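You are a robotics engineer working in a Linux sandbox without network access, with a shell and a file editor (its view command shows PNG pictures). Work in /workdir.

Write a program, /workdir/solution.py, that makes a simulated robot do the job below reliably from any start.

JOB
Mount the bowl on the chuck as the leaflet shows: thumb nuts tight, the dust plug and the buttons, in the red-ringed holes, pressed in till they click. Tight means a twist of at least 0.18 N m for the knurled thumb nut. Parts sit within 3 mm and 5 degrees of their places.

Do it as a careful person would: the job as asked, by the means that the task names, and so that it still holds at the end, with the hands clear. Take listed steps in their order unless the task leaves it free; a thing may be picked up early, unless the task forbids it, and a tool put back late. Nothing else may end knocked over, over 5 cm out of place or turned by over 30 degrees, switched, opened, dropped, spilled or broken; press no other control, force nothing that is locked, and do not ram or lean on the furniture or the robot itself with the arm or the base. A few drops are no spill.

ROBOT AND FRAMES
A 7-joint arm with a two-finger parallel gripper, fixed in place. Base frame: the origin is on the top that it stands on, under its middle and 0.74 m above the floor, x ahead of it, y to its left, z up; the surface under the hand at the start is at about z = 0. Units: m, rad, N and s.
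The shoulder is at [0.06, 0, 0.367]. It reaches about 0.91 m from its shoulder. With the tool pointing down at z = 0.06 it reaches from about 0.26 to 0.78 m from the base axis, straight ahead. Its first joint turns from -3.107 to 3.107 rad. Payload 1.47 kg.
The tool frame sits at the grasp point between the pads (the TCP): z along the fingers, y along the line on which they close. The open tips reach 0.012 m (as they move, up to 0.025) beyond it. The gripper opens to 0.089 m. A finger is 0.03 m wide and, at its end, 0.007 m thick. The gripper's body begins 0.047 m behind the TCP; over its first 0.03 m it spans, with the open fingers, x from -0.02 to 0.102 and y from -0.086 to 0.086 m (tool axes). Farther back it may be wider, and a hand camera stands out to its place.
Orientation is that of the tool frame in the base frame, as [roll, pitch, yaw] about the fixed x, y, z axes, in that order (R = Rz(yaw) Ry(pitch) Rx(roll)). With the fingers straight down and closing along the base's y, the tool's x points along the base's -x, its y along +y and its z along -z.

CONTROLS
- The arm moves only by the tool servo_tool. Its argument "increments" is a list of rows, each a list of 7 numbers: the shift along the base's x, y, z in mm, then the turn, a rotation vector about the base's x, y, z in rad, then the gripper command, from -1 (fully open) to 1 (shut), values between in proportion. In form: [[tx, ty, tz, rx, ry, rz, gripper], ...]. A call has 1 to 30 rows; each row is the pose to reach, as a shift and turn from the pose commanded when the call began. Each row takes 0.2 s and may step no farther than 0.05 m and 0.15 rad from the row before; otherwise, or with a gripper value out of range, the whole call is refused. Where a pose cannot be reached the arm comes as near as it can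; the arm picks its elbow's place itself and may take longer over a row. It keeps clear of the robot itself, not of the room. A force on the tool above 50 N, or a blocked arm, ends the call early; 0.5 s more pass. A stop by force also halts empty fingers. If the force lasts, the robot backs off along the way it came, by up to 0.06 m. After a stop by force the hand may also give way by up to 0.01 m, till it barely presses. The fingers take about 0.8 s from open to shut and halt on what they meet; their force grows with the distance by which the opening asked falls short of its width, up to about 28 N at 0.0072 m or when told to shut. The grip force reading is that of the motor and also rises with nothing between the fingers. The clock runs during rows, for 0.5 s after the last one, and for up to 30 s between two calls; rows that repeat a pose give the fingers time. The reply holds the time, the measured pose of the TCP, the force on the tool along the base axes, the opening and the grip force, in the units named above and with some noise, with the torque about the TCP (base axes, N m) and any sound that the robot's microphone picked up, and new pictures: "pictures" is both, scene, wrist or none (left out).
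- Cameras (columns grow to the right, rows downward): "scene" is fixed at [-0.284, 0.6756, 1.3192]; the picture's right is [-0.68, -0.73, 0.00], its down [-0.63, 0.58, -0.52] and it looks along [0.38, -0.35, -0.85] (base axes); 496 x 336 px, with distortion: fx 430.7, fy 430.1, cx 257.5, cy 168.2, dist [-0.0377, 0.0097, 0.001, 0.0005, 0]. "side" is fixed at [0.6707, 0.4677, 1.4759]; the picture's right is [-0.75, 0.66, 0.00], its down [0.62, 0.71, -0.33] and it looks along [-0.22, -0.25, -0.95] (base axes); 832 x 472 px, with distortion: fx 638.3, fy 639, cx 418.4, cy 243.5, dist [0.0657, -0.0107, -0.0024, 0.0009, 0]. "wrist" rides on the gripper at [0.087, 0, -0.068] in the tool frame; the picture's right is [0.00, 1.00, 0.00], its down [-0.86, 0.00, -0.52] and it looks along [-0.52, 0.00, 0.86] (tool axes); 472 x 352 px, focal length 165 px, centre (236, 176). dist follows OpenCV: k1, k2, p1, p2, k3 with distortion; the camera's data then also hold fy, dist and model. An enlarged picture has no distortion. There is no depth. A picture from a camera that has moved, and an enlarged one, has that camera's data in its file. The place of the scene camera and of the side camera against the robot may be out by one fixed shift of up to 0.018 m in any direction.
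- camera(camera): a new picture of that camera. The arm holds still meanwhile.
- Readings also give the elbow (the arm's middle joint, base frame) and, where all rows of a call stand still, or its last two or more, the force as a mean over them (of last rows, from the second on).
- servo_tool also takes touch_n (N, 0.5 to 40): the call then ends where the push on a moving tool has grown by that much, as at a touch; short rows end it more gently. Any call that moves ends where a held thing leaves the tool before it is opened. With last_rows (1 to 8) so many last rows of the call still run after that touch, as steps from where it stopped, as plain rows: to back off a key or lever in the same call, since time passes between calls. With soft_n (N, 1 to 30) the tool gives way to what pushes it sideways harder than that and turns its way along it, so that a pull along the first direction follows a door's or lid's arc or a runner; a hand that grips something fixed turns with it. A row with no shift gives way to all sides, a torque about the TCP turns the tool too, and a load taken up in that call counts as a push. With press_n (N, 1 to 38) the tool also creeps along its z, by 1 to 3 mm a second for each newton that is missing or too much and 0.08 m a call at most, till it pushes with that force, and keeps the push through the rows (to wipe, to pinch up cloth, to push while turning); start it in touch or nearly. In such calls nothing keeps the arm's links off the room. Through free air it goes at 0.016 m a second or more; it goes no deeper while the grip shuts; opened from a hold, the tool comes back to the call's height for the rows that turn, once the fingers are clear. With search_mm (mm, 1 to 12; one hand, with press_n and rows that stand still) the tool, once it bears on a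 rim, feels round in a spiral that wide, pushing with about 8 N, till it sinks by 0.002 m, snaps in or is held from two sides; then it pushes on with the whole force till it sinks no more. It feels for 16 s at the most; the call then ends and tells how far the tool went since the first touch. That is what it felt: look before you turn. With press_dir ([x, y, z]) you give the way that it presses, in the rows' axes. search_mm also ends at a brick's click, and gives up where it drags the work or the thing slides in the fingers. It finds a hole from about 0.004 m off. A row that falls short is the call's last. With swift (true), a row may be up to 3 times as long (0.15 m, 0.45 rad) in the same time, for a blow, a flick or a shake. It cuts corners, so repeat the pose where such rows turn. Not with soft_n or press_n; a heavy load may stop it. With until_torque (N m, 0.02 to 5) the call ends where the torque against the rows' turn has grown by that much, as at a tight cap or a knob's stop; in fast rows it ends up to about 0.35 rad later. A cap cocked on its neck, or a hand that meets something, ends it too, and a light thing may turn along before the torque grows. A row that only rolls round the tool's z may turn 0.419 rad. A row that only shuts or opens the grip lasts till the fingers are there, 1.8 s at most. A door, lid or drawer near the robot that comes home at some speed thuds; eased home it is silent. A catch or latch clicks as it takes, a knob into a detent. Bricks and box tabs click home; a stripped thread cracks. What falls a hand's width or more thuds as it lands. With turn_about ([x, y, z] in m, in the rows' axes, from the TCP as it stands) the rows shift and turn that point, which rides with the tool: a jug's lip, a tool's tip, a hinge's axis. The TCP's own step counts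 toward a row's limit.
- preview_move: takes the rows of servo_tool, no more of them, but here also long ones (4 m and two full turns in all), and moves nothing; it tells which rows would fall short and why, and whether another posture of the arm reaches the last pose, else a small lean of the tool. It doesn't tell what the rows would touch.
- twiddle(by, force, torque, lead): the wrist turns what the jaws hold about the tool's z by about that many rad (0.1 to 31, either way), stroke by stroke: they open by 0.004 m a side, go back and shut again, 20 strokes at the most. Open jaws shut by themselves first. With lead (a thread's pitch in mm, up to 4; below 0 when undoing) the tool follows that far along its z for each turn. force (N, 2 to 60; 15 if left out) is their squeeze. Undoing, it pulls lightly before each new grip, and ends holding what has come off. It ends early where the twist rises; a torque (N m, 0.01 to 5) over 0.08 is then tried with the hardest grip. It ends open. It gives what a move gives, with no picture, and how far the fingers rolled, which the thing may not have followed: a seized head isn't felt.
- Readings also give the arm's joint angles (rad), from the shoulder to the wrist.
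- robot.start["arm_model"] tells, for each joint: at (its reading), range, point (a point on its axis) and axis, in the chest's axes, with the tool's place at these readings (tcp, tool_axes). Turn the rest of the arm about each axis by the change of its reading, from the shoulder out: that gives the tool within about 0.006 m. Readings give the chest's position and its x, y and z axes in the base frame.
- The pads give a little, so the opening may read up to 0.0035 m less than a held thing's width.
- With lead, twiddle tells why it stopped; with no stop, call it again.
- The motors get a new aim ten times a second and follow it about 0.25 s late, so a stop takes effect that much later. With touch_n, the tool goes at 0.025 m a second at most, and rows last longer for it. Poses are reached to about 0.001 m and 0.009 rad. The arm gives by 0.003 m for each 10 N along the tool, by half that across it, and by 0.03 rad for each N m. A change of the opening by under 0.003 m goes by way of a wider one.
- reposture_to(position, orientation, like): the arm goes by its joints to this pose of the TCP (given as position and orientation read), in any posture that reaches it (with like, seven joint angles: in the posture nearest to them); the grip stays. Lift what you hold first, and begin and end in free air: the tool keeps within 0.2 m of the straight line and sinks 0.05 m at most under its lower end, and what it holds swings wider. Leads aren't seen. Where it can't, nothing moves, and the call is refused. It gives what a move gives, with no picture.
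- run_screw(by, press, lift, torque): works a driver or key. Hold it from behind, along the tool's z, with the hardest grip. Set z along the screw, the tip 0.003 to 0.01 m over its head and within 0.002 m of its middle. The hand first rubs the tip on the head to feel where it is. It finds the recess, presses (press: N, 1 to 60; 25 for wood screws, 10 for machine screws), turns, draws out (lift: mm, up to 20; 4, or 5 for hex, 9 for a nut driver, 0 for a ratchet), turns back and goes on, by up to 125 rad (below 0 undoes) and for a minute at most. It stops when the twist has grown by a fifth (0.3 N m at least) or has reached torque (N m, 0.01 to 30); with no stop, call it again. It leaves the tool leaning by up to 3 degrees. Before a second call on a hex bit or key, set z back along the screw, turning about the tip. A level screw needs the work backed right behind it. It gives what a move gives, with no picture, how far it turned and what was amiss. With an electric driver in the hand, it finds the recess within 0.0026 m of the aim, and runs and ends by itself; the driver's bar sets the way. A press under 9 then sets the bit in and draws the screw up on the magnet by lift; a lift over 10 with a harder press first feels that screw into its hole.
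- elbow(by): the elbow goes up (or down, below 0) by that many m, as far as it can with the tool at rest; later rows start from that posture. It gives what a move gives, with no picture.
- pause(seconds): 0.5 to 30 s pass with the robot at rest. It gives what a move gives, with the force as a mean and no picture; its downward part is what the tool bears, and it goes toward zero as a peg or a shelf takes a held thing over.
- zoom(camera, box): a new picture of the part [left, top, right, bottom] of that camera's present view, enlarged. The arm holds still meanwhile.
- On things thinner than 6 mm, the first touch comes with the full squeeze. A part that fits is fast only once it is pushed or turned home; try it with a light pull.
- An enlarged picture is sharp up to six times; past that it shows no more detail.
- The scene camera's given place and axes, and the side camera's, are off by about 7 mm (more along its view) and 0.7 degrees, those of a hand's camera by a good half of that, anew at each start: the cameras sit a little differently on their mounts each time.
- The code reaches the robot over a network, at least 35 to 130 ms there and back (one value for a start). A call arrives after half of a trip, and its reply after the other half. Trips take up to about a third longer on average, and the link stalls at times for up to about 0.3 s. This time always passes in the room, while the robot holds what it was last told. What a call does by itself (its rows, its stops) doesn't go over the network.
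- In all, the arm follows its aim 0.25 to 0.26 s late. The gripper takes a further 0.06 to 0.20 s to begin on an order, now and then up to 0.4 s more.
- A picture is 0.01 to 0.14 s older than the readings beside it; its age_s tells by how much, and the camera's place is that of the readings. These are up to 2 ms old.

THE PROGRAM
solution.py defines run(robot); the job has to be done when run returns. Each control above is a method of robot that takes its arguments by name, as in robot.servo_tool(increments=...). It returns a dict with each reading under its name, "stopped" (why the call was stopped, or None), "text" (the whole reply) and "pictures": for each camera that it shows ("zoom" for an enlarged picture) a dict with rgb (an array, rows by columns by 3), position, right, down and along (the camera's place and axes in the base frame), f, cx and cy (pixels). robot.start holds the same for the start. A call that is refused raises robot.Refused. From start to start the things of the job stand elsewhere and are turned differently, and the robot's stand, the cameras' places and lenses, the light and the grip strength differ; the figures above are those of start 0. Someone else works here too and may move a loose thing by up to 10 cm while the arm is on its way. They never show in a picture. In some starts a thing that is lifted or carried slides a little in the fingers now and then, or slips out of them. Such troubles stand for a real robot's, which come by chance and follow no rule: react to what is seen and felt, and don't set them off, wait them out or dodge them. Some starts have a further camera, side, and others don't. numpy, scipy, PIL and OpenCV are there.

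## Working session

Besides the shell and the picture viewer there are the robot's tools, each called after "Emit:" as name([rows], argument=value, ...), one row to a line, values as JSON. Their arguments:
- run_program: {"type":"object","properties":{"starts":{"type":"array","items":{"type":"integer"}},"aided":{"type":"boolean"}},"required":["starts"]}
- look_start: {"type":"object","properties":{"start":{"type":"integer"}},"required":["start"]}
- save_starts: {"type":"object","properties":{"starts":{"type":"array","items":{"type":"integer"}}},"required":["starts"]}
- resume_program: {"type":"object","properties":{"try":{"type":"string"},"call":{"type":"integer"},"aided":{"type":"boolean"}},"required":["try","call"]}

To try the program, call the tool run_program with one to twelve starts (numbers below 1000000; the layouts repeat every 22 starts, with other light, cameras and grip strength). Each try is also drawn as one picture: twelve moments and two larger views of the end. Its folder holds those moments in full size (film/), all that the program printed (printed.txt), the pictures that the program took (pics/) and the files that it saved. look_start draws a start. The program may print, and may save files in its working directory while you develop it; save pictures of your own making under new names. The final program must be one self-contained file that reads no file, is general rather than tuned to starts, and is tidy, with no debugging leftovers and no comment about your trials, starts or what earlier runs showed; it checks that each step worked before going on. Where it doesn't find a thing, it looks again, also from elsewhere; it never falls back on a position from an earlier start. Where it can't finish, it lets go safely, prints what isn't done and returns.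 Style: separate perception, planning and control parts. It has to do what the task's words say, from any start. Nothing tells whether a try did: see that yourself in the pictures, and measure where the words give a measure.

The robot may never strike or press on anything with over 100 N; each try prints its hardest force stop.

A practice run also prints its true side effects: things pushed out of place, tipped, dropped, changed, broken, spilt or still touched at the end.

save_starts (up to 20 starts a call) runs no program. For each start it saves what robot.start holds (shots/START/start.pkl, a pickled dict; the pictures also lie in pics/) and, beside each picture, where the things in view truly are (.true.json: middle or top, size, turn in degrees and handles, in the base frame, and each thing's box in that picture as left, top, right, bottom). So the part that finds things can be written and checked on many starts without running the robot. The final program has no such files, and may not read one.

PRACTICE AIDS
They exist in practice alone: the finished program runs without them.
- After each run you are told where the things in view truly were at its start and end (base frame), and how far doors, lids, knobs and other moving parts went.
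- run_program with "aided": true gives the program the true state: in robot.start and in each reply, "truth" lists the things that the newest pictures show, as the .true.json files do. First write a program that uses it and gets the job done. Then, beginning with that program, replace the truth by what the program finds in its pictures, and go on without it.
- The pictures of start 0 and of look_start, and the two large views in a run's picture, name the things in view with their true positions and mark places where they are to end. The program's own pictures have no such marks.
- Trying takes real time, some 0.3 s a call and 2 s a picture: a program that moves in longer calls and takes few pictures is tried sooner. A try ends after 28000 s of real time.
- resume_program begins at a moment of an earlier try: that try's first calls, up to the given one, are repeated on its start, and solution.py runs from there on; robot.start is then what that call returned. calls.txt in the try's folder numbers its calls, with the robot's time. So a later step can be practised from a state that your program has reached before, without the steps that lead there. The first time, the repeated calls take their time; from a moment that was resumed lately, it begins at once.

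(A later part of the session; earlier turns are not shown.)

View /workdir/tmp/m.png

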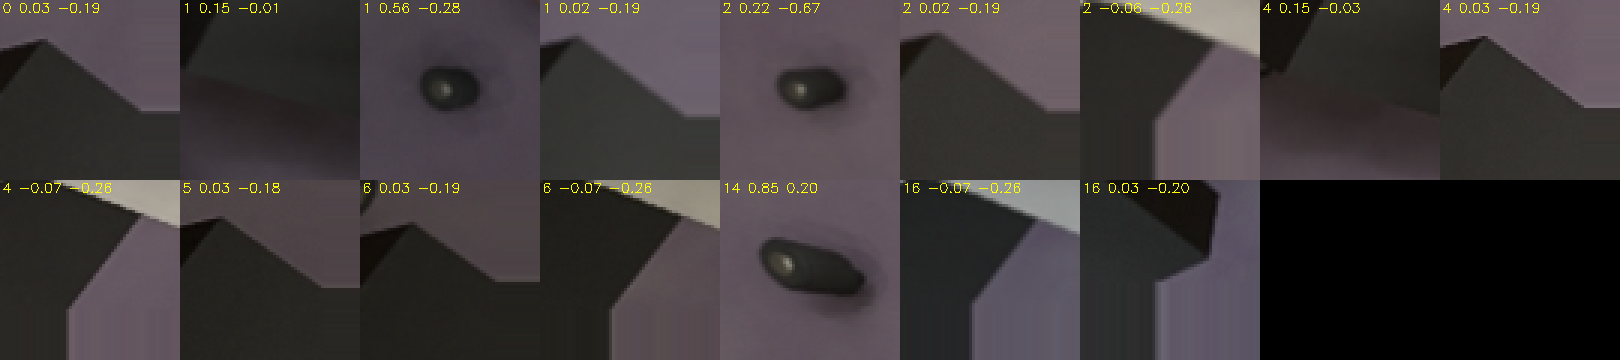

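```bash
cd /workdir && ls -la . src && cat src/a_shapes.py
```

```text
.:
total 148
drwxr-xr-x  8 agent agent  4096 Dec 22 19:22 .
drwxr-xr-x 22 root  root   4096 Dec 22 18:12 ..
-rw-r--r--  1 agent agent   922 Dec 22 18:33 ba0.py
-rw-r--r--  1 agent agent  1435 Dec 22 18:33 ba1.py
-rw-r--r--  1 agent agent   597 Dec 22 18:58 col0.py
-rw-r--r--  1 agent agent  1472 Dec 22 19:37 dset.py
-rw-r--r--  1 agent agent   533 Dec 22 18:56 exp1.py
-rw-r--r--  1 agent agent  2040 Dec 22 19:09 exp2.py
-rw-r--r--  1 agent agent  4135 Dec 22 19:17 exp3.py
-rw-r--r--  1 agent agent  6250 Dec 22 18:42 explib.py
-rw-r--r--  1 agent agent  1160 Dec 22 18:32 geo.py
-rw-r--r--  1 agent agent  1050 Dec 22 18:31 kin0.py
-rw-r--r--  1 agent agent  2314 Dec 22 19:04 kinv.py
-rw-r--r--  1 agent agent  1749 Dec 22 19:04 kinv2.py
-rw-r--r--  1 agent agent   937 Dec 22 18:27 lay.py
-rw-r--r--  1 agent agent  1565 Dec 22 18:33 meas1.py
-rw-r--r--  1 agent agent   618 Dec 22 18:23 mont.py
-rw-r--r--  1 agent agent   504 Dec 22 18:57 mosaic0.py
drwxr-xr-x  2 agent agent  4096 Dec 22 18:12 pics
drwxr-xr-x 28 agent agent  4096 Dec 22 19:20 runs
drwxr-xr-x 22 agent agent  4096 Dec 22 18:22 shots
-rw-r--r--  1 agent agent 28220 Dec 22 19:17 solution.py
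drwxr-xr-x  2 agent agent  4096 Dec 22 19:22 src
drwxr-xr-x  3 agent agent  4096 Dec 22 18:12 start0
-rw-r--r--  1 agent agent   939 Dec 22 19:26 t1.py
-rw-r--r--  1 agent agent  1554 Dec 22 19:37 t2.py
-rw-r--r--  1 agent agent   908 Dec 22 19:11 t_plan.py
-rw-r--r--  1 agent agent   887 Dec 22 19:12 t_table.py
drwxr-xr-x  2 agent agent  4096 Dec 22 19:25 tmp

src:
total 56
drwxr-xr-x 2 agent agent  4096 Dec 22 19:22 .
drwxr-xr-x 8 agent agent  4096 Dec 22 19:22 ..
-rw-r--r-- 1 agent agent 11255 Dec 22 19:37 a_shapes.py
-rw-r--r-- 1 agent agent  7035 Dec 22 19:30 b_view.py
-rw-r--r-- 1 agent agent  8859 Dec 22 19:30 b_view2.py
-rw-r--r-- 1 agent agent 11483 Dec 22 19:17 c_plan.py
-rw-r--r-- 1 agent agent  2185 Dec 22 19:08 d_arm.py
"""Mount the bowl on the chuck as the leaflet shows.

The order of work is: dust plug, four jaws, four thumb nuts, eight buttons, bowl.
The file has four parts: shapes, perception, planning and control.
Poses are 4 x 4 matrices in the base frame; units are m, rad and N.
"""
import itertools
from dataclasses import dataclass

import cv2
import numpy as np
from scipy.optimize import least_squares
from scipy.spatial.transform import Rotation

# =============================================================================
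# Shapes: poses, solids, and the measures of the robot and of the parts
# =============================================================================

UP = np.array([0.0, 0.0, 1.0])


def pose(position=(0, 0, 0), rotvec=(0, 0, 0)):
    matrix = np.eye(4)
    matrix[:3, :3] = Rotation.from_rotvec(np.array(rotvec, float)).as_matrix()
    matrix[:3, 3] = position
    return matrix


def shift(x=0.0, y=0.0, z=0.0):
    return pose((x, y, z))


def spin(angle):
    return pose(rotvec=(0, 0, angle))


def pitch(angle):
    return pose(rotvec=(0, angle, 0))


def apply(matrix, points):
    return np.asarray(points, float) @ matrix[:3, :3].T + matrix[:3, 3]


def wrap(angle):
    return (angle + np.pi) % (2 * np.pi) - np.pi


def polar(radius, angle):
    return np.stack([radius * np.cos(angle), radius * np.sin(angle)], -1)


def bearing(vector):
    return np.arctan2(vector[1], vector[0])


def pose_gap(start, goal):
    """Shift and rotation vector, in base axes, that lead from one pose to another."""
    turn = Rotation.from_matrix(goal[:3, :3] @ start[:3, :3].T).as_rotvec()
    return goal[:3, 3] - start[:3, 3], turn


def tool_down(heading, tilt=0.0):
    """Fingers down with the camera's side at `heading`; `tilt` swings the tips that way."""
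    return spin(heading) @ pitch(-tilt) @ np.diag([1.0, -1.0, -1.0, 1.0])


def lathe(*profile):
    """Points on the circles of a turned shape, given as (radius, z) pairs."""
    angles = np.linspace(0, 2 * np.pi, 32, endpoint=False)
    return np.vstack([np.c_[polar(radius, angles), np.full(32, z)] for radius, z in profile])


def prism(corners, height):
    return np.array([(x, y, z) for x, y in corners for z in (0, height)])


class Solid:
    """A box (three half sizes) or a cylinder along its z (radius and half length)."""

    def __init__(self, frame, half):
        self.frame, self.half = frame, np.array(half, float)
        self.inverse = np.linalg.inv(frame)

    def distance(self, points):
        local = np.abs(apply(self.inverse, points))
        if len(self.half) == 2:
            local = np.stack([np.hypot(local[..., 0], local[..., 1]), local[..., 2]], -1)
        beyond = local - self.half
        return np.linalg.norm(np.maximum(beyond, 0), axis=-1) + np.minimum(beyond.max(-1), 0)

    def outline(self):
        """Points whose convex hull is the solid, close enough together to be clipped."""
        if len(self.half) == 2:
            heights = np.linspace(-self.half[1], self.half[1], int(self.half[1] / 0.02) + 2)
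            return apply(self.frame, lathe(*[(self.half[0], z) for z in heights]))
        ticks = [np.linspace(-half, half, int(half / 0.02) + 2) for half in self.half]
        return apply(self.frame, list(itertools.product(*ticks)))


def box(frame, low, high):
    low, high = np.array(low), np.array(high)
    return Solid(frame @ shift(*(low + high) / 2), (high - low) / 2)


def cylinder(frame, radius, bottom, top):
    return Solid(frame @ shift(z=(bottom + top) / 2), (radius, (top - bottom) / 2))


# The robot.
ARM_FOOT = np.array([0.06, 0.0])
FULL_OPENING = 0.0889
PAD_HALF_WIDTH = 0.015
CAMERA_ON_TOOL = np.array([0.087, 0.0, -0.068])
STAND = [
    box(shift(), (-0.135, -0.125, 0.06), (0.135, 0.22, 0.10)),
    cylinder(shift(), 0.125, 0.0, 0.06),
    cylinder(shift(*ARM_FOOT), 0.064, 0.10, 0.13),
    cylinder(shift(*ARM_FOOT), 0.052, 0.10, 0.28),
    cylinder(shift(-0.105, 0.18), 0.04, 0.10, 0.13),
    cylinder(shift(-0.105, 0.18), 0.023, 0.10, 0.82),
    cylinder(shift(-0.095, 0.18), 0.07, 0.80, 0.93),
]
# Balls that cover the arm when it points straight up: link, x, y, z, radius.
ARM_BALLS = np.array([
    (0, 0.06, 0, 0.30, 0.05), (0, 0.06, 0, 0.367, 0.056),
    (1, 0.06, 0.08, 0.367, 0.055), (1, 0.06, 0.08, 0.43, 0.05), (1, 0.06, 0.06, 0.485, 0.05),
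    (1, 0.06, 0.01, 0.52, 0.05), (1, 0.06, 0, 0.57, 0.047),
    (2, 0.075, 0.01, 0.61, 0.05), (2, 0.1125, 0.025, 0.66, 0.052),
    (3, 0.1125, -0.075, 0.66, 0.056), (3, 0.08, -0.08, 0.71, 0.052),
    (3, 0.045, -0.055, 0.755, 0.05), (3, 0.035, 0, 0.785, 0.045), (3, 0.035, 0, 0.83, 0.043),
    (4, 0.035, -0.01, 0.875, 0.04), (4, 0.035, -0.04, 0.915, 0.035),
    (4, 0.035, -0.055, 0.96, 0.035), (4, 0.035, -0.04, 1.0, 0.047),
    (5, 0.035, 0.02, 1.0, 0.05), (5, -0.041, 0, 0.99, 0.05), (5, -0.041, 0, 1.05, 0.047),
    (6, -0.041, 0, 1.09, 0.045),
])


def tip_reach(opening):
    """How far the fingertips stand beyond the TCP at this opening."""
    return 0.055 * np.sqrt(1 - ((opening - 0.018) / 0.11) ** 2) - 0.0299


def hand_balls(opening):
    """Balls (x, y, z, radius) that cover the gripper and its camera, in the tool frame."""
    tip, balls = tip_reach(opening), []
    for side in (-1, 1):
        for back, thick in ((0, 0.007), (0.008, 0.007), (0.016, 0.012), (0.026, 0.013), (0.038, 0.014)):
            for x, y in itertools.product(np.linspace(-PAD_HALF_WIDTH, PAD_HALF_WIDTH, 4), (0, thick)):
                balls.append((x, side * (opening / 2 + y), tip - back, 0))
        balls.append((0, side * (opening / 2 + 0.014), tip - 0.048, 0.015))
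        balls.append((0, side * (opening / 2 + 0.028), tip - 0.064, 0.016))
        balls.append((0, side * (opening / 4 + 0.034), tip / 2 - 0.075, 0.017))
        balls.append((0, side * 0.02, -0.067, 0.022))
        balls.append((0, side * 0.022, -0.10, 0.034))
    balls += [(0, 0, -0.13, 0.04), (0.055, 0, -0.11, 0.022)]
    balls += [(x, y, z, 0.014) for x, z in ((0.075, -0.066), (0.094, -0.08), (0.085, -0.095))
              for y in (-0.011, 0.011)]
    return np.array(balls)


def hand_pieces(opening):
    """Convex sets of points that cover what the hand camera sees of the gripper."""
    balls, cube = hand_balls(opening), np.array(list(itertools.product((-1, 1), repeat=3)))
    corners = balls[:, None, :3] + np.maximum(0.85 * balls[:, None, 3:], 0.0015) * cube
    fingers = [corners[(balls[:, 3] == 0) & (side * balls[:, 1] > 0)].reshape(-1, 3) for side in (-1, 1)]
    return fingers + list(corners[(balls[:, 3] > 0) & (balls[:, 0] == 0)])


# The chuck, about its middle on the table, with x along a slide.
BOARD_RADIUS, BOARD_TOP = 0.125, 0.0167
SCREW_CIRCLE, SCREW_HEAD = 0.110, 0.004
CHUCK_FACE, SLIDE_TOP, JAW_TOP = 0.080, 0.088, 0.098
PIN_AT, STUD_AT, STUD_TOP = 0.024, 0.046, 0.110


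def chuck_solids(frame):
    """The chuck without any of the loose parts."""
    solids = [cylinder(frame, BOARD_RADIUS, 0, BOARD_TOP), cylinder(frame, 0.058, 0, CHUCK_FACE)]
    for quarter in range(4):
        slide = frame @ spin(quarter * np.pi / 2)
        solids += [box(slide, (0.017, -0.011, 0.07), (0.063, 0.011, SLIDE_TOP)),
                   cylinder(slide @ shift(STUD_AT), 0.004, SLIDE_TOP, STUD_TOP),
                   cylinder(slide @ shift(0.108), 0.011, 0, SLIDE_TOP)]
    return solids


LEAFLET_WIDTH = 0.45


def leaflet_solids(frame):
    """The tent card; its frame lies in the middle of the front foot, with x leading into it."""
    half = LEAFLET_WIDTH / 2 + 0.01
    return [box(frame @ pitch(0.55), (0, -half, 0), (0.06, half, 0.32)),
            box(frame, (0.11, -half, 0), (0.22, half, 0.17))]


@dataclass(eq=False)
class Kind:
    """A sort of loose thing. Its frame has z up as it is to be mounted, and z = 0 at its foot."""

    name: str
    count: int
    surface: str
    pieces: list                  # convex sets of points
    width: float = 0.0            # between the fingers
    tips_at: float = 0.0          # height of the fingertips in the grasp
    is_round: bool = True
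    topples: bool = False

    @property
    def height(self):
        return max(piece[:, 2].max() for piece in self.pieces)

    @property
    def radius(self):
        return max(np.linalg.norm(piece[:, :2], axis=1).max() for piece in self.pieces)

    def rest(self, stance):
        """Its pose over the spot where it rests; lying, its top points along x."""
        if stance == "upright":
            return shift()
        if stance == "inverted":
            return shift(z=self.height) @ pitch(np.pi)
        return shift(z=self.radius) @ pitch(np.pi / 2) @ shift(z=-self.pieces[-1][:, 2].mean())

    def solids(self, frame):
        if self.is_round:
            return [cylinder(frame, piece[:, 0].max(), piece[:, 2].min(), piece[:, 2].max())
                    for piece in self.pieces]
        return [box(frame, piece.min(0), piece.max(0)) for piece in self.pieces]


# A jaw's frame lies at the middle of its outline, with x from the tongue outward.
JAW_AT = 0.069
JAW_HOLES = np.r_[[(PIN_AT, 0), (STUD_AT, 0)],
                  [polar(radius, side * np.pi / 8) for radius in (0.0895, 0.0735, 0.1055) for side in (-1, 1)]]
JAW_HOLES = np.c_[JAW_HOLES - (JAW_AT, 0), np.full(8, 0.010)]
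RED_HOLES = JAW_HOLES[2:4]
JAW_TONGUE = np.array([(0.016, -0.011), (0.02, -0.015), (0.06, -0.015), (0.06, 0.015), (0.02, 0.015), (0.016, 0.011)])
JAW_PLATE = np.r_[[(0.06, 0.0436), (0.06, -0.0436)], polar(0.122, np.radians(np.arange(-36, 37, 9)))]

PLUG = Kind("dust plug", 1, "red", width=0.025, tips_at=0.025, topples=True, pieces=[
    lathe((0.0075, 0), (0.0088, 0.002), (0.0088, 0.012)), lathe((0.0125, 0.012), (0.0125, 0.040))])
JAW = Kind("jaw", 4, "steel", width=0.030, tips_at=0.002, is_round=False, pieces=[
    prism(JAW_TONGUE - (JAW_AT, 0), 0.010), prism(JAW_PLATE - (JAW_AT, 0), 0.010)])
NUT = Kind("thumb nut", 4, "brass", width=0.026, tips_at=0.005, topples=True, pieces=[
    lathe((0.013, 0), (0.013, 0.018))])
BUTTON = Kind("button", 8, "black", width=0.0185, tips_at=0.0135, topples=True, pieces=[
    lathe((0.002, 0), (0.003, 0.001), (0.003, 0.009)),
    lathe((0.0086, 0.009), (0.0088, 0.012), (0.0095, 0.0265), (0.008, 0.029))])
BOWL = Kind("bowl", 1, "cherry", width=0.050, tips_at=0.061, pieces=[
    lathe((0.078, 0), (0.0772, 0.015), (0.0705, 0.03)), lathe((0.0705, 0.03), (0.055, 0.046)),
    lathe((0.055, 0.046), (0.025, 0.059)), lathe((0.025, 0.059), (0.025, 0.070))])
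PEG_BOARD = Kind("peg board", 1, "wood", is_round=False, pieces=[
    prism(itertools.product((-0.128, 0.128), (-0.048, 0.048)), 0.018)])
KINDS = (PLUG, JAW, NUT, BUTTON, BOWL, PEG_BOARD)


@dataclass(eq=False)
class Thing:
    """A loose thing as last seen: the spot where it rests, and how."""

    kind: Kind
    spot: np.ndarray
    stance: str = "upright"
    blur: float = 1.0             # size of a pixel at the thing, in the picture that placed it
    failures: int = 0

    @property
    def frame(self):
        return self.spot @ self.kind.rest(self.stance)

    @property
    def middle(self):
        return apply(self.frame, (0, 0, self.kind.height / 2))

    def pieces(self):
        return [apply(self.frame, piece) for piece in self.kind.pieces]

    def solids(self):
        return self.kind.solids(self.frame)
```

```bash
cd /workdir && cat src/b_view.py src/b_view2.py
```

```text
# =============================================================================
# Perception: pictures, the table, the chuck and the loose parts
# =============================================================================

PURPLE = np.array([0.13, 0.09])  # log(red / green) and log(blue / green) of the table in white light


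class View:
    """One picture with its camera, and its colours as they would be in white light.

    Pixel coordinates count from the picture's corner, not from the first pixel's middle."""

    def __init__(self, picture, cast=None):
        rgb = np.asarray(picture["rgb"], np.uint8)
        self.focal = np.array([picture["f"], picture.get("fy", picture["f"])], float)
        self.centre = np.array([picture["cx"], picture["cy"]], float)
        if picture.get("dist") is not None:
            lens = np.diag([*self.focal, 1])
            lens[:2, 2] = self.centre - 0.5
            rgb = cv2.undistort(rgb, lens, np.array(picture["dist"], float))
        axes = np.array([picture["right"], picture["down"], picture["along"]], float).T
        self.given = pose(picture["position"], Rotation.from_matrix(axes).as_rotvec())
        self.frame = self.given
        self.rgb = rgb
        self.size = np.array(rgb.shape[1::-1])
        logs = np.log(cv2.GaussianBlur(rgb.astype(np.float32), (0, 0), 1.0) + 4)
        tint, light = logs[..., [0, 2]] - logs[..., 1:2], logs.mean(2)
        if cast is None:
            purple = (tint.sum(2) > 0.14) & (np.abs(tint - PURPLE).max(2) < 0.2) & (light > 3.6)
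            cast = np.median(tint[purple], 0) - PURPLE if purple.any() else np.zeros(2)
        self.cast = cast
        red, blue = np.moveaxis(tint - cast.astype(np.float32), -1, 0)
        purplish = red + 0.5 * blue > 0.085
        self.table = purplish & (blue > -0.1) & (red > 0.05) & (red < 0.36)
        self.light = light - np.median(light[self.table] if self.table.mean() > 0.02 else 4.4)
        grey = ~purplish & (blue > -0.27) & (red > -0.12)
        yellow, brass = (blue < -0.33) & (red < 0.3 - 0.6 * blue), red < -0.36 * blue
        self.surfaces = {
            "black": grey & (self.light < -0.28),
            "steel": grey & (self.light > -0.28),
            "red": (red > 0.5) & ~yellow,
            "brass": yellow & brass,
            "wood": yellow & ~brass & (red < 0.4),
            "cherry": yellow & ~brass & (red > 0.37),
        }
        self.red, self.blue = red, blue
        self.hidden = np.zeros(light.shape, bool)

    @property
    def position(self):
        return self.frame[:3, 3]

    def project(self, points, frame=None):
        frame = self.frame if frame is None else frame
        local = (np.asarray(points, float) - frame[:3, 3]) @ frame[:3, :3]
        return self.centre + self.focal * local[..., :2] / np.maximum(local[..., 2:], 1e-3)

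    def rays(self, pixels):
        flat = (np.asarray(pixels, float) - self.centre) / self.focal
        return flat @ self.frame[:3, :2].T + self.frame[:3, 2]

    def on_level(self, pixels, height):
        """Where the pixels' rays meet the level plane at this height."""
        rays = self.rays(pixels)
        return self.position + rays * (height - self.position[2]) / np.minimum(rays[..., 2:], -1e-6)

    def depth(self, points):
        return (points - self.position) @ self.frame[:3, 2]

    def pixel_size(self, point):
        """The width of a pixel at this point."""
        return self.depth(point) / self.focal[0]

    def shows(self, point, border=0.0):
        pixel = self.project(point)
        return self.depth(point) > 0.02 and (pixel > border).all() and (pixel < self.size - border).all()

    def silhouette(self, pieces):
        """The mask of pixels that these convex sets of points cover."""
        outlines = [self.project(piece[self.depth(piece) > 0.015]) - 0.5 for piece in pieces]
        return fill(self.table.shape, outlines) > 0.5

    def sample(self, image, points, outside=0.0):
        """The image's values where a two-dimensional array of points shows."""
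        pixels = np.clip(self.project(points) - 0.5, -1e4, 1e4).astype(np.float32)
        return cv2.remap(image.astype(np.float32), pixels, None, cv2.INTER_LINEAR, borderValue=outside)


def fill(shape, outlines):
    """A picture that is 1 within the convex hulls of the given sets of pixels, else 0."""
    canvas = np.zeros(shape, np.uint8)
    for outline in outlines:
        if len(outline) > 2:
            hull = cv2.convexHull(np.round(np.clip(outline, -2e4, 2e4) * 16).astype(np.int32))
            cv2.fillConvexPoly(canvas, hull, 1, cv2.LINE_8, 4)
    return canvas.astype(np.float32)


def peak_offset(scores, row, column):
    """The fraction of a cell, as (columns, rows), by which the scores' true peak lies off this cell."""
    around = np.pad(scores, 1, "reflect")[row:row + 3, column:column + 3]
    return np.array([(a - c) / (2 * (a - 2 * b + c) - 1e-9) for a, b, c in (around[1], around[:, 1])])


def level_grid(frame, half, step):
    """A square array of points in the frame's xy plane; rows follow y, columns x."""
    ticks = np.arange(-round(half / step), round(half / step) + 1) * step
    x, y = np.meshgrid(ticks, ticks)
    return apply(frame, np.stack([x, y, np.zeros_like(x)], -1))


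def blobs(mask, least=1):
    """The connected parts of a mask that have at least so many pixels."""
    count, labels, stats, _ = cv2.connectedComponentsWithStats(mask.astype(np.uint8))
    return [labels == label for label in range(1, count) if stats[label, cv2.CC_STAT_AREA] >= least]


def opened(mask, size):
    kernel = cv2.getStructuringElement(cv2.MORPH_ELLIPSE, (size, size))
    return cv2.morphologyEx(mask.astype(np.uint8), cv2.MORPH_OPEN, kernel) > 0


class TableMap:
    """Where the pictures have shown the bare table top, and the outline that this gives."""

    STEP = 0.005

    def __init__(self, views):
        self.points = level_grid(shift(0.2, 0), 1.0, self.STEP)
        self.bare = np.zeros(self.points.shape[:2], bool)
        for view in views:
            self.bare |= opened(view.sample(view.table, self.points) > 0.5, 5)
        patches = self.points[np.any(blobs(self.bare, 400), 0)][:, :2].astype(np.float32)
        self.outline = cv2.boxPoints(cv2.minAreaRect(patches)).astype(float)

    def edges(self):
        """The outline's sides as (outward normal, offset)."""
        sides = []
        for first, second in zip(self.outline, np.roll(self.outline, 1, 0)):
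            normal = (first + second) / 2 - self.outline.mean(0)
            normal /= np.linalg.norm(normal)
            sides.append((normal, normal @ first))
        return sides

    def walls(self):
        """The sides that must not be crossed: all but the one at which the robot stands."""
        return sorted(self.edges(), key=lambda side: side[1] - side[0] @ ARM_FOOT)[1:]

    def inside(self, points):
        """How far within the outline the points lie."""
        return np.min([offset - np.asarray(points)[..., :2] @ normal for normal, offset in self.edges()], 0)


def spots(view, image, frame, radius, leeway, least=0.6):
    """Round spots, in which the image is higher than around them, in the frame's xy plane.

    Gives (likeness, middle) of those within the leeway of the frame's origin, the best first."""
    step, margin = radius / 8, 13
    points = level_grid(frame, leeway + margin * step, step)
    ticks = np.arange(-margin, margin + 1)
    disc = np.clip((9 - np.hypot(*np.meshgrid(ticks, ticks))) / 2, 0, 1).astype(np.float32)
    likeness = cv2.matchTemplate(view.sample(image, points), disc, cv2.TM_CCOEFF_NORMED)
    shown = view.sample(~view.hidden, points) > 0.99
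    shown = cv2.erode(shown.astype(np.uint8), np.ones((19, 19)))[margin:-margin, margin:-margin] > 0
    peaks = (likeness == cv2.dilate(likeness, np.ones((9, 9)))) & (likeness > least) & shown
    found = []
    for row, column in np.argwhere(peaks[1:-1, 1:-1]) + 1:
        offset = peak_offset(likeness, row, column) * step
        found.append((likeness[row, column], points[row + margin, column + margin] + frame[:3, :2] @ offset))
    return sorted(found, key=lambda spot: -spot[0])


def find_chuck(views, table):
    """The rough middle of the chuck's round wooden board, or None."""
    points = table.points + BOARD_TOP * UP
    seen = np.sum([view.sample(~view.hidden, points) for view in views], 0)
    wood = np.sum([view.sample(view.surfaces["wood"], points) for view in views], 0)
    wood = wood / np.maximum(seen, 1) * (table.inside(points) > 0)
    radius = np.linalg.norm(level_grid(shift(), 0.16, table.STEP), axis=-1)
    board, around = (radius > 0.07) & (radius < 0.12), (radius > 0.13) & (radius < 0.15)
    score = cv2.filter2D(wood, -1, board / board.sum() - around / around.sum())
    return points[np.unravel_index(score.argmax(), score.shape)][:2] if score.max() > 0.55 else None


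def calibrate(views, middle):
    """Fits the chuck's pose and the hand camera's seat to the screw heads on the chuck's board.

    Gives the chuck's frame (x along a slide) and the correction of the camera, or None."""
    sightings = []
    for view in views:
        metal = view.rgb[..., 2].astype(float) - view.rgb[..., 0]
        for _, point in spots(view, metal, shift(*middle, BOARD_TOP), SCREW_HEAD, 0.13, 0.7):
            if abs(np.linalg.norm(point[:2] - middle) - SCREW_CIRCLE) < 0.016:
                sightings.append((view, view.project(point), bearing(point[:2] - middle)))
    if len(sightings) < 10:
        return None
    angles = np.array([angle for *_, angle in sightings])
    first = np.angle(np.exp(4j * angles).sum()) / 4
    quarters = np.round((angles - first) / (np.pi / 2)) * np.pi / 2

    def misfit(values):
        seat = pose(values[:3], values[3:6])
        heads = np.c_[values[6:8] + polar(SCREW_CIRCLE, values[9] + quarters), np.full(len(angles), values[8])]
        errors = [view.project(head, view.given @ seat) - pixel for (view, pixel, _), head in zip(sightings, heads)]
        return np.r_[np.ravel(errors), values[:6] * 10, (values[8] - BOARD_TOP) * 100]

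    fit = least_squares(misfit, [0, 0, 0, 0, 0, 0, *middle, BOARD_TOP, first], loss="cauchy", f_scale=0.5,
                        x_scale=0.001)
    errors = np.linalg.norm(fit.fun[:2 * len(angles)].reshape(-1, 2), axis=1)
    if (errors < 0.8).sum() < 10:
        return None
    return shift(*fit.x[6:8]) @ spin(fit.x[9] - np.pi / 4), pose(fit.x[:3], fit.x[3:6])


def find_leaflet(views, table):
    """The frame of the leaflet's front foot, or None: paper that hides the table, with bare table round it."""
    paper = np.any([view.sample(view.surfaces["steel"] & ~view.hidden, table.points) > 0.5 for view in views], 0)
    on_table = table.inside(table.points) > 0
    evidence = np.where(table.bare, -1.0, np.where(paper, 1.0, 0.5) * on_table).astype(np.float32)
    grid, best = level_grid(shift(), 0.28, table.STEP), (0.6, None)
    for heading in np.radians(np.arange(0, 360, 2)):
        depth, across, _ = np.moveaxis(np.abs(apply(spin(-heading) @ shift(*-polar(0.08, heading)), grid)), -1, 0)
        front = apply(spin(-heading), grid)[..., 0] < 0.08
        card = (depth < 0.08) & (across < LEAFLET_WIDTH / 2 - 0.005)
        around = (depth < 0.1) & (across < LEAFLET_WIDTH / 2 + 0.015) & front & ~card
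        score = cv2.filter2D(evidence, -1, 0.7 * card / card.sum() - 0.3 * around / around.sum())
        score[(table.points[..., :2] - ARM_FOOT) @ polar(1, heading) < 0.3] = -1
        if score.max() > best[0]:
            best = score.max(), shift(*table.points[np.unravel_index(score.argmax(), score.shape)]) @ spin(heading)
    return best[1]


def fit_silhouette(views, guess, stances, leeway, step):
    """Fits a thing's outline to the views, trying each (stance, heading) near the guess.

    Gives the best Thing and its match: 1 where all that it covers has its colour, -1 on bare table."""
    kind = guess.kind
    centre = guess.spot[:3, 3] + UP * min(kind.height, 0.03) / 2
    half = np.hypot(kind.radius, kind.height / 2) + 0.7 * kind.height
    points = level_grid(shift(*centre), half + leeway, step)
    size, maps = 2 * round(half / step) + 1, []
    for view in views:
        weights = (1.0 * view.surfaces[kind.surface] - view.table) * ~view.hidden
        maps.append(view.sample(weights, points))
    best = (-np.inf,)
    for stance, heading in stances:
        trial = Thing(kind, shift(*guess.spot[:3, 3]) @ spin(heading), stance)
        shadows = [fill((size, size), [(view.on_level(view.project(piece), centre[2]) - centre)[:, :2] / step
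                                       + size // 2 for piece in trial.pieces()]) for view in views]
        score = sum(cv2.matchTemplate(weights, shadow, cv2.TM_CCORR) for weights, shadow in zip(maps, shadows))
        score = cv2.GaussianBlur(score, (0, 0), 1.0)
        if score.max() > best[0]:
            row, column = np.unravel_index(score.argmax(), score.shape)
            moved = ((column, row) + peak_offset(score, row, column) - (len(score) - 1) / 2) * step
            trial.spot = shift(*moved) @ trial.spot
            best = score.max(), trial, score.max() / sum(shadow.sum() for shadow in shadows)
    return best[1:]


def measure(views, guess, leeway, fine=True):
    """Finds the place and the stance of a thing near the guess; gives a Thing and its match."""
    kind = guess.kind
    circle = np.radians(np.arange(0, 360, 10))
    if not kind.is_round:
        stances = [("upright", heading) for heading in circle]
    else:
        stances = [("upright", 0.0)]
        if kind.topples:
            stances += [("lying", heading) for heading in circle[::2]] + [("inverted", 0.0)] * (kind is not NUT)
    step = kind.radius / 25
    thing, match = fit_silhouette(views, guess, stances, leeway, step)
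    for spread in (0.17, 0.04) if fine else (0.09,):
        turns = [0] if kind.is_round and thing.stance != "lying" else np.linspace(-spread, spread, 7)
        stances = [(thing.stance, bearing(thing.spot[:, 0]) + turn) for turn in turns]
        thing, match = fit_silhouette(views, thing, stances, 6 * step, min(step / 2, 0.0005) if fine else step)
    thing.blur = min(view.pixel_size(thing.middle) for view in views)
    return thing, match


def detect(view, table, masked):
    """The loose things that a view shows on the table, outside the masked pixels."""
    things = []
    for kind in KINDS:
        mask = view.surfaces[kind.surface]
        if kind is BUTTON:
            mask = mask | view.surfaces["steel"]
        mask = opened(mask & ~masked, 3)
        count, labels, stats, centres = cv2.connectedComponentsWithStats(mask.astype(np.uint8))
        for label in range(1, count):
            area, pixel = stats[label, cv2.CC_STAT_AREA], centres[label] + 0.5
            point = view.on_level(pixel, kind.height / 2)
            if area < 12 or table.inside(point) < 0.005 or not 0.3 < area / disc_area(view, point, kind) < 4:
                continue
            thing = Thing(kind, shift(*point[:2]), blur=view.pixel_size(point))
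            expected, blob = view.silhouette(thing.pieces()).sum(), labels == label
            rim = cv2.dilate(blob.astype(np.uint8), np.ones((9, 9))) > cv2.dilate(blob.astype(np.uint8), np.ones((5, 5)))
            if not (0.4 if kind.topples else 0.6) < area / expected < 2.2 or view.table[rim].mean() < 0.35:
                continue
            if kind is BUTTON and np.median(view.light[blob]) > -0.2:
                continue
            if not view.shows(point, 0.8 * kind.radius / thing.blur):
                continue
            if not kind.topples:
                thing, match = measure([view], thing, 0.04, fine=False)
                if match < 0.62:
                    continue
            things.append(thing)
    return things


def disc_area(view, point, kind):
    return np.pi * (0.8 * kind.radius / view.pixel_size(point)) ** 2
```

```bash
cd /workdir && cat src/c_plan.py src/d_arm.py
```

```text
# =============================================================================
# Planning: postures, clearances, routes and grasps
# =============================================================================

class Chain:
    """Forward and inverse kinematics of the arm, for many postures at once."""

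    ROLL_JOINTS = [0, 2, 4, 6]

    def __init__(self, start):
        model, chest = start["arm_model"], np.array(start["chest position"])
        self.low, self.high = np.array(model["range"]).T
        self._describe(np.array(model["axis"]), np.array(model["point"]) + chest)
        tool = shift(*(model["tcp"] + chest))
        tool[:3, :3] = Rotation.from_matrix(np.array(model["tool_axes"]).T).as_matrix()
        upright = self.links(-np.array([model["at"]]))[0]
        self._describe(np.einsum("jab,jb->ja", upright[:, :3, :3], self.axes),
                       np.array([apply(link, point) for link, point in zip(upright, self.points)]))
        self.tool = upright[-1] @ tool

    def _describe(self, axes, points):
        self.axes, self.points = axes / np.linalg.norm(axes, axis=1, keepdims=True), points
        self.cross = np.cross(np.eye(3), self.axes[:, None])

    def links(self, postures):
        """The motion of each link away from the upright posture: (postures, 7, 4, 4)."""
        angle = postures[:, :, None, None]
        turn = np.eye(3) + np.sin(angle) * self.cross + (1 - np.cos(angle)) * (self.cross @ self.cross)
        motion = np.zeros((len(postures), 7, 4, 4))
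        motion[..., :3, :3], motion[..., 3, 3] = turn, 1
        motion[..., :3, 3] = self.points - np.einsum("njab,jb->nja", turn, self.points)
        for joint in range(1, 7):
            motion[:, joint] = motion[:, joint - 1] @ motion[:, joint]
        return motion

    def tool_poses(self, postures):
        return self.links(np.atleast_2d(postures))[:, -1] @ self.tool

    def solve(self, goals, seeds):
        """The postures next to the seeds that reach the goal poses, and which of them do."""
        postures = np.array(seeds, float)
        goals = np.broadcast_to(goals, (len(postures), 4, 4))
        busy = np.arange(len(postures))
        for _ in range(45):
            links = self.links(postures[busy])
            tool = links[:, -1] @ self.tool
            turn = Rotation.from_matrix(goals[busy, :3, :3] @ tool[:, :3, :3].transpose(0, 2, 1))
            error = np.hstack([goals[busy, :3, 3] - tool[:, :3, 3], 0.3 * turn.as_rotvec()])
            axes = np.einsum("njab,jb->nja", links[..., :3, :3], self.axes)
            points = np.einsum("njab,jb->nja", links[..., :3, :3], self.points) + links[..., :3, 3]
            jacobian = np.concatenate([np.cross(axes, tool[:, None, :3, 3] - points), 0.3 * axes], -1)
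            gram = jacobian.transpose(0, 2, 1) @ jacobian + 2e-4 * np.eye(6)
            step = (jacobian @ np.linalg.solve(gram, error[..., None]))[..., 0]
            postures[busy] += step / np.maximum(1, np.abs(step).max(1, keepdims=True) / 0.5)
            busy = busy[np.abs(error).max(1) > 2e-4]
            if not len(busy):
                break
        reached = np.ones(len(postures), bool)
        reached[busy] = False
        return postures, reached

    def room_to_limits(self, postures):
        return np.minimum(postures - self.low, self.high - postures).min(-1)

    def postures_for(self, goals, unusual):
        """Postures within the joint ranges that reach the goals, and the goal of each.

        The usual posture has the elbow over the line to the hand and the wrist not turned over."""
        each = 48 if unusual else 1
        owners = np.repeat(np.arange(len(goals)), each)
        goals = np.asarray(goals)[owners]
        wrist = (goals[:, :2, 3] - 0.25 * goals[:, :2, 2] - ARM_FOOT).T
        lean = 2.2 * (np.linalg.norm(wrist, axis=0) - 0.4)
        seeds = np.zeros((len(goals), 7))
        seeds[:, 0], seeds[:, 1], seeds[:, 3], seeds[:, 5] = bearing(wrist), lean, 2 - np.maximum(lean, 0), 1
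        if unusual:
            seeds += np.random.default_rng(0).uniform(-1, 1, seeds.shape) * (1.6, 1.0, 1.5, 0.5, 3.1, 0, 0)
            seeds[:, 5] = np.cos(seeds[:, 4])
        offset = self.tool_poses(seeds)[:, :3, :3].transpose(0, 2, 1) @ goals[:, :3, :3]
        seeds[:, 6] = np.arctan2(offset[:, 1, 0] - offset[:, 0, 1], offset[:, 0, 0] + offset[:, 1, 1])
        postures, reached = self.solve(goals, seeds)
        postures[:, self.ROLL_JOINTS] = wrap(postures[:, self.ROLL_JOINTS])
        keep = reached & (self.room_to_limits(postures) > 0.06) & (np.abs(postures[:, 2]) < 2)
        return postures[keep], owners[keep]


class Space:
    """The solids of the room, and the room that they leave to the hand and the arm."""

    FAR = 0.05

    def __init__(self, chain, solids, walls):
        self.chain, self.solids, self.walls = chain, solids, walls
        self.links = ARM_BALLS[:, 0].astype(int)

    def _gaps(self, centres, radii, solids):
        """Per row of balls, the least distance to the solids and the walls, up to FAR."""
        gaps = np.full(len(centres), self.FAR)
        middle = centres.mean(1)
        extent = (np.linalg.norm(centres - middle[:, None], axis=-1) + radii).max(1)
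        for solid in solids:
            near = np.nonzero(solid.distance(middle) - extent < self.FAR)[0]
            if len(near):
                gaps[near] = np.minimum(gaps[near], (solid.distance(centres[near]) - radii).min(1))
        for normal, offset in self.walls:
            gaps = np.minimum(gaps, (offset - centres[..., :2] @ normal - radii).min(1))
        return gaps

    def hand_gaps(self, tools, balls):
        """Clearance of balls that ride on the tool: from the solids, and from the table."""
        centres = np.einsum("nab,kb->nka", tools[:, :3, :3], balls[:, :3]) + tools[:, None, :3, 3]
        return self._gaps(centres, balls[:, 3], self.solids + STAND), (centres[..., 2] - balls[:, 3]).min(1)

    def arm_gaps(self, postures, balls):
        """Clearance of the arm's links from the room, the stand and the arm itself."""
        links = self.chain.links(postures)
        motion, radii = links[:, self.links], ARM_BALLS[:, 4]
        centres = np.einsum("nkab,kb->nka", motion[..., :3, :3], ARM_BALLS[:, 1:4]) + motion[..., :3, 3]
        moving, inner, outer = self.links >= 1, self.links <= 1, self.links >= 4
        gaps = self._gaps(centres[:, moving], radii[moving], self.solids) - 0.01
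        gaps = np.minimum(gaps, self._gaps(centres[:, moving], radii[moving], STAND[:3] + STAND[4:]))
        gaps = np.minimum(gaps, self._gaps(centres[:, outer], radii[outer], STAND[3:4]))
        gaps = np.minimum(gaps, (centres[..., 2] - radii).min(1) - 0.005)
        tools, coarse = links[:, -1] @ self.chain.tool, balls[balls[:, 3] > 0]
        hand = np.einsum("nab,kb->nka", tools[:, :3, :3], coarse[:, :3]) + tools[:, None, :3, 3]
        ends, sizes = np.concatenate([centres[:, outer], hand], 1), np.r_[radii[outer], coarse[:, 3]]
        apart = np.linalg.norm(ends[:, :, None] - centres[:, None, inner], axis=-1)
        return np.minimum(gaps, (apart - sizes[:, None] - radii[inner]).min((1, 2)))

    def gaps(self, postures, balls):
        """Clearance of the whole robot, with what it holds."""
        hand = np.minimum(*self.hand_gaps(self.chain.tool_poses(postures), balls))
        return np.minimum(hand, self.arm_gaps(postures, balls))


class Router:
    """Finds a way through joint space that keeps the robot clear and the hand low."""

    MARGIN = 0.022
    CEILING = 0.5
    LEVERS = np.array([0.6, 0.6, 0.45, 0.5, 0.3, 0.3, 0.13])

    def __init__(self, space, balls, start, goal):
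        self.space, self.chain, self.balls = space, space.chain, balls
        self.ends = np.array([start, goal])
        self.end_gaps = space.gaps(self.ends, balls)

    @classmethod
    def length(cls, first, second):
        return np.linalg.norm((first - second) * cls.LEVERS, axis=-1)

    def is_free(self, first, second):
        """Whether the straight way keeps the margin, which may shrink to that of the route's ends."""
        postures = np.linspace(first, second, int(self.length(first, second) / 0.015) + 2)
        if self.chain.tool_poses(postures)[1:-1, 2, 3].max(initial=0) > self.CEILING:
            return False
        asked = self.end_gaps - 0.002 + 0.1 * self.length(postures[:, None], self.ends)
        asked = np.minimum(self.MARGIN, asked.min(1))
        return all((self.space.gaps(postures[part], self.balls) >= asked[part]).all()
                   for part in (slice(None, None, -5), slice(None)))

    def find(self):
        """The postures to pass, the goal last; None where there is no way."""
        start, goal = self.ends
        if self.is_free(start, goal):
            return self._split([start, goal])
        drawn_in = [np.array([end[0], -0.45, 0, 2.5, 0, np.pi - 2.05, end[6]]) for end in self.ends]
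        for middle, level in itertools.product(([], drawn_in), (0.16, 0.22, 0.3, 0.37)):
            tools = self.chain.tool_poses(self.ends)
            tools[:, 2, 3] = np.maximum(tools[:, 2, 3], level)
            raised, reached = self.chain.solve(tools, self.ends)
            usable = reached & (self.chain.room_to_limits(raised) > 0.02)
            first, last = np.where(usable[:, None], raised, self.ends)
            route = [start, first, *middle, last, goal]
            if all(self.is_free(*leg) for leg in zip(route, route[1:])):
                return self._split(self._shorten(route))
        route = self._grow_trees()
        return route and self._split(self._shorten(route))

    def _shorten(self, route):
        if len(route) <= 2:
            return route
        ahead = next((i for i in range(len(route) - 1, 1, -1) if self.is_free(route[0], route[i])), 1)
        return [route[0]] + self._shorten(route[ahead:])

    def _split(self, route):
        """The route after its start, in legs on which the tool keeps near the straight line."""
        stops = []
        for first, second in zip(route, route[1:]):
            way = self.chain.tool_poses(np.linspace(first, second, 9))[:, :3, 3]
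            stray = np.linalg.norm(way - np.linspace(way[0], way[-1], 9), axis=1).max()
            if stray > 0.12 or way[:, 2].min() < min(way[0, 2], way[-1, 2]) - 0.03:
                stops += self._split([first, (first + second) / 2, second])
            else:
                stops.append(second)
        return stops

    def _grow_trees(self):
        """Grows random trees from both ends till they meet."""
        random = np.random.default_rng(0)
        trees = [[[end]] for end in self.ends]
        for attempt in range(700):
            own, other = trees[attempt % 2], trees[1 - attempt % 2]
            aim = self.ends[0] + random.random() * (self.ends[1] - self.ends[0])
            aim = aim + random.normal(0, 0.3 + attempt / 700, 7)
            aim = np.clip(aim, self.chain.low + 0.06, self.chain.high - 0.06)
            branch = min(own, key=lambda path: self.length(path[-1], aim))
            aim = branch[-1] + (aim - branch[-1]) * min(1, 0.25 / self.length(branch[-1], aim))
            if self.is_free(branch[-1], aim):
                own.append(branch + [aim])
                meeting = min(other, key=lambda path: self.length(path[-1], aim))
                if self.is_free(aim, meeting[-1]):
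                    route = own[-1] + meeting[::-1]
                    return route if attempt % 2 == 0 else route[::-1]
        return None


# =============================================================================
# Control: the arm's motions, and the steps of the job
# =============================================================================

class Arm:
    """The robot's controls in terms of tool poses and gripper openings."""

    def __init__(self, robot):
        self.robot = robot
        self.chain = Chain(robot.start)
        self.asked_opening = FULL_OPENING
        self._note(robot.start)

    def _note(self, reply):
        self.tool = pose(reply["position"], Rotation.from_euler("xyz", reply["orientation"]).as_rotvec())
        self.posture = np.array(reply["joint angles"])
        self.opening = reply["grip_width"]
        return reply

    def _rows(self, tools, **options):
        command = float(np.clip(1 - 2 * self.asked_opening / FULL_OPENING, -1, 1))
        gaps = [pose_gap(self.tool, tool) for tool in tools]
        rows = [[*map(float, 1000 * move), *map(float, turn), command] for move, turn in gaps]
        return self._note(self.robot.servo_tool(increments=rows, **options))

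    def move(self, goal, step=0.03, **options):
        """Moves the tool in a straight line; gives the last reply."""
        while True:
            move, turn = pose_gap(self.tool, goal)
            count = int(max(np.linalg.norm(move) / step, np.linalg.norm(turn) / 0.12)) + 1
            tools = []
            for row in range(1, min(count, 30) + 1):
                tool = pose(self.tool[:3, 3] + move * row / count, turn * row / count)
                tool[:3, :3] = tool[:3, :3] @ self.tool[:3, :3]
                tools.append(tool)
            reply = self._rows(tools, **options)
            if count <= 30 or reply["stopped"] or np.linalg.norm(pose_gap(self.tool, tools[-1])[0]) > 0.01:
                return reply

    def swing(self, posture, tool=None):
        """Goes to a posture by the joints."""
        tool = self.chain.tool_poses(posture)[0] if tool is None else tool
        return self._note(self.robot.reposture_to(
            position=tool[:3, 3].tolist(), like=posture.tolist(),
            orientation=Rotation.from_matrix(tool[:3, :3]).as_euler("xyz").tolist()))
```

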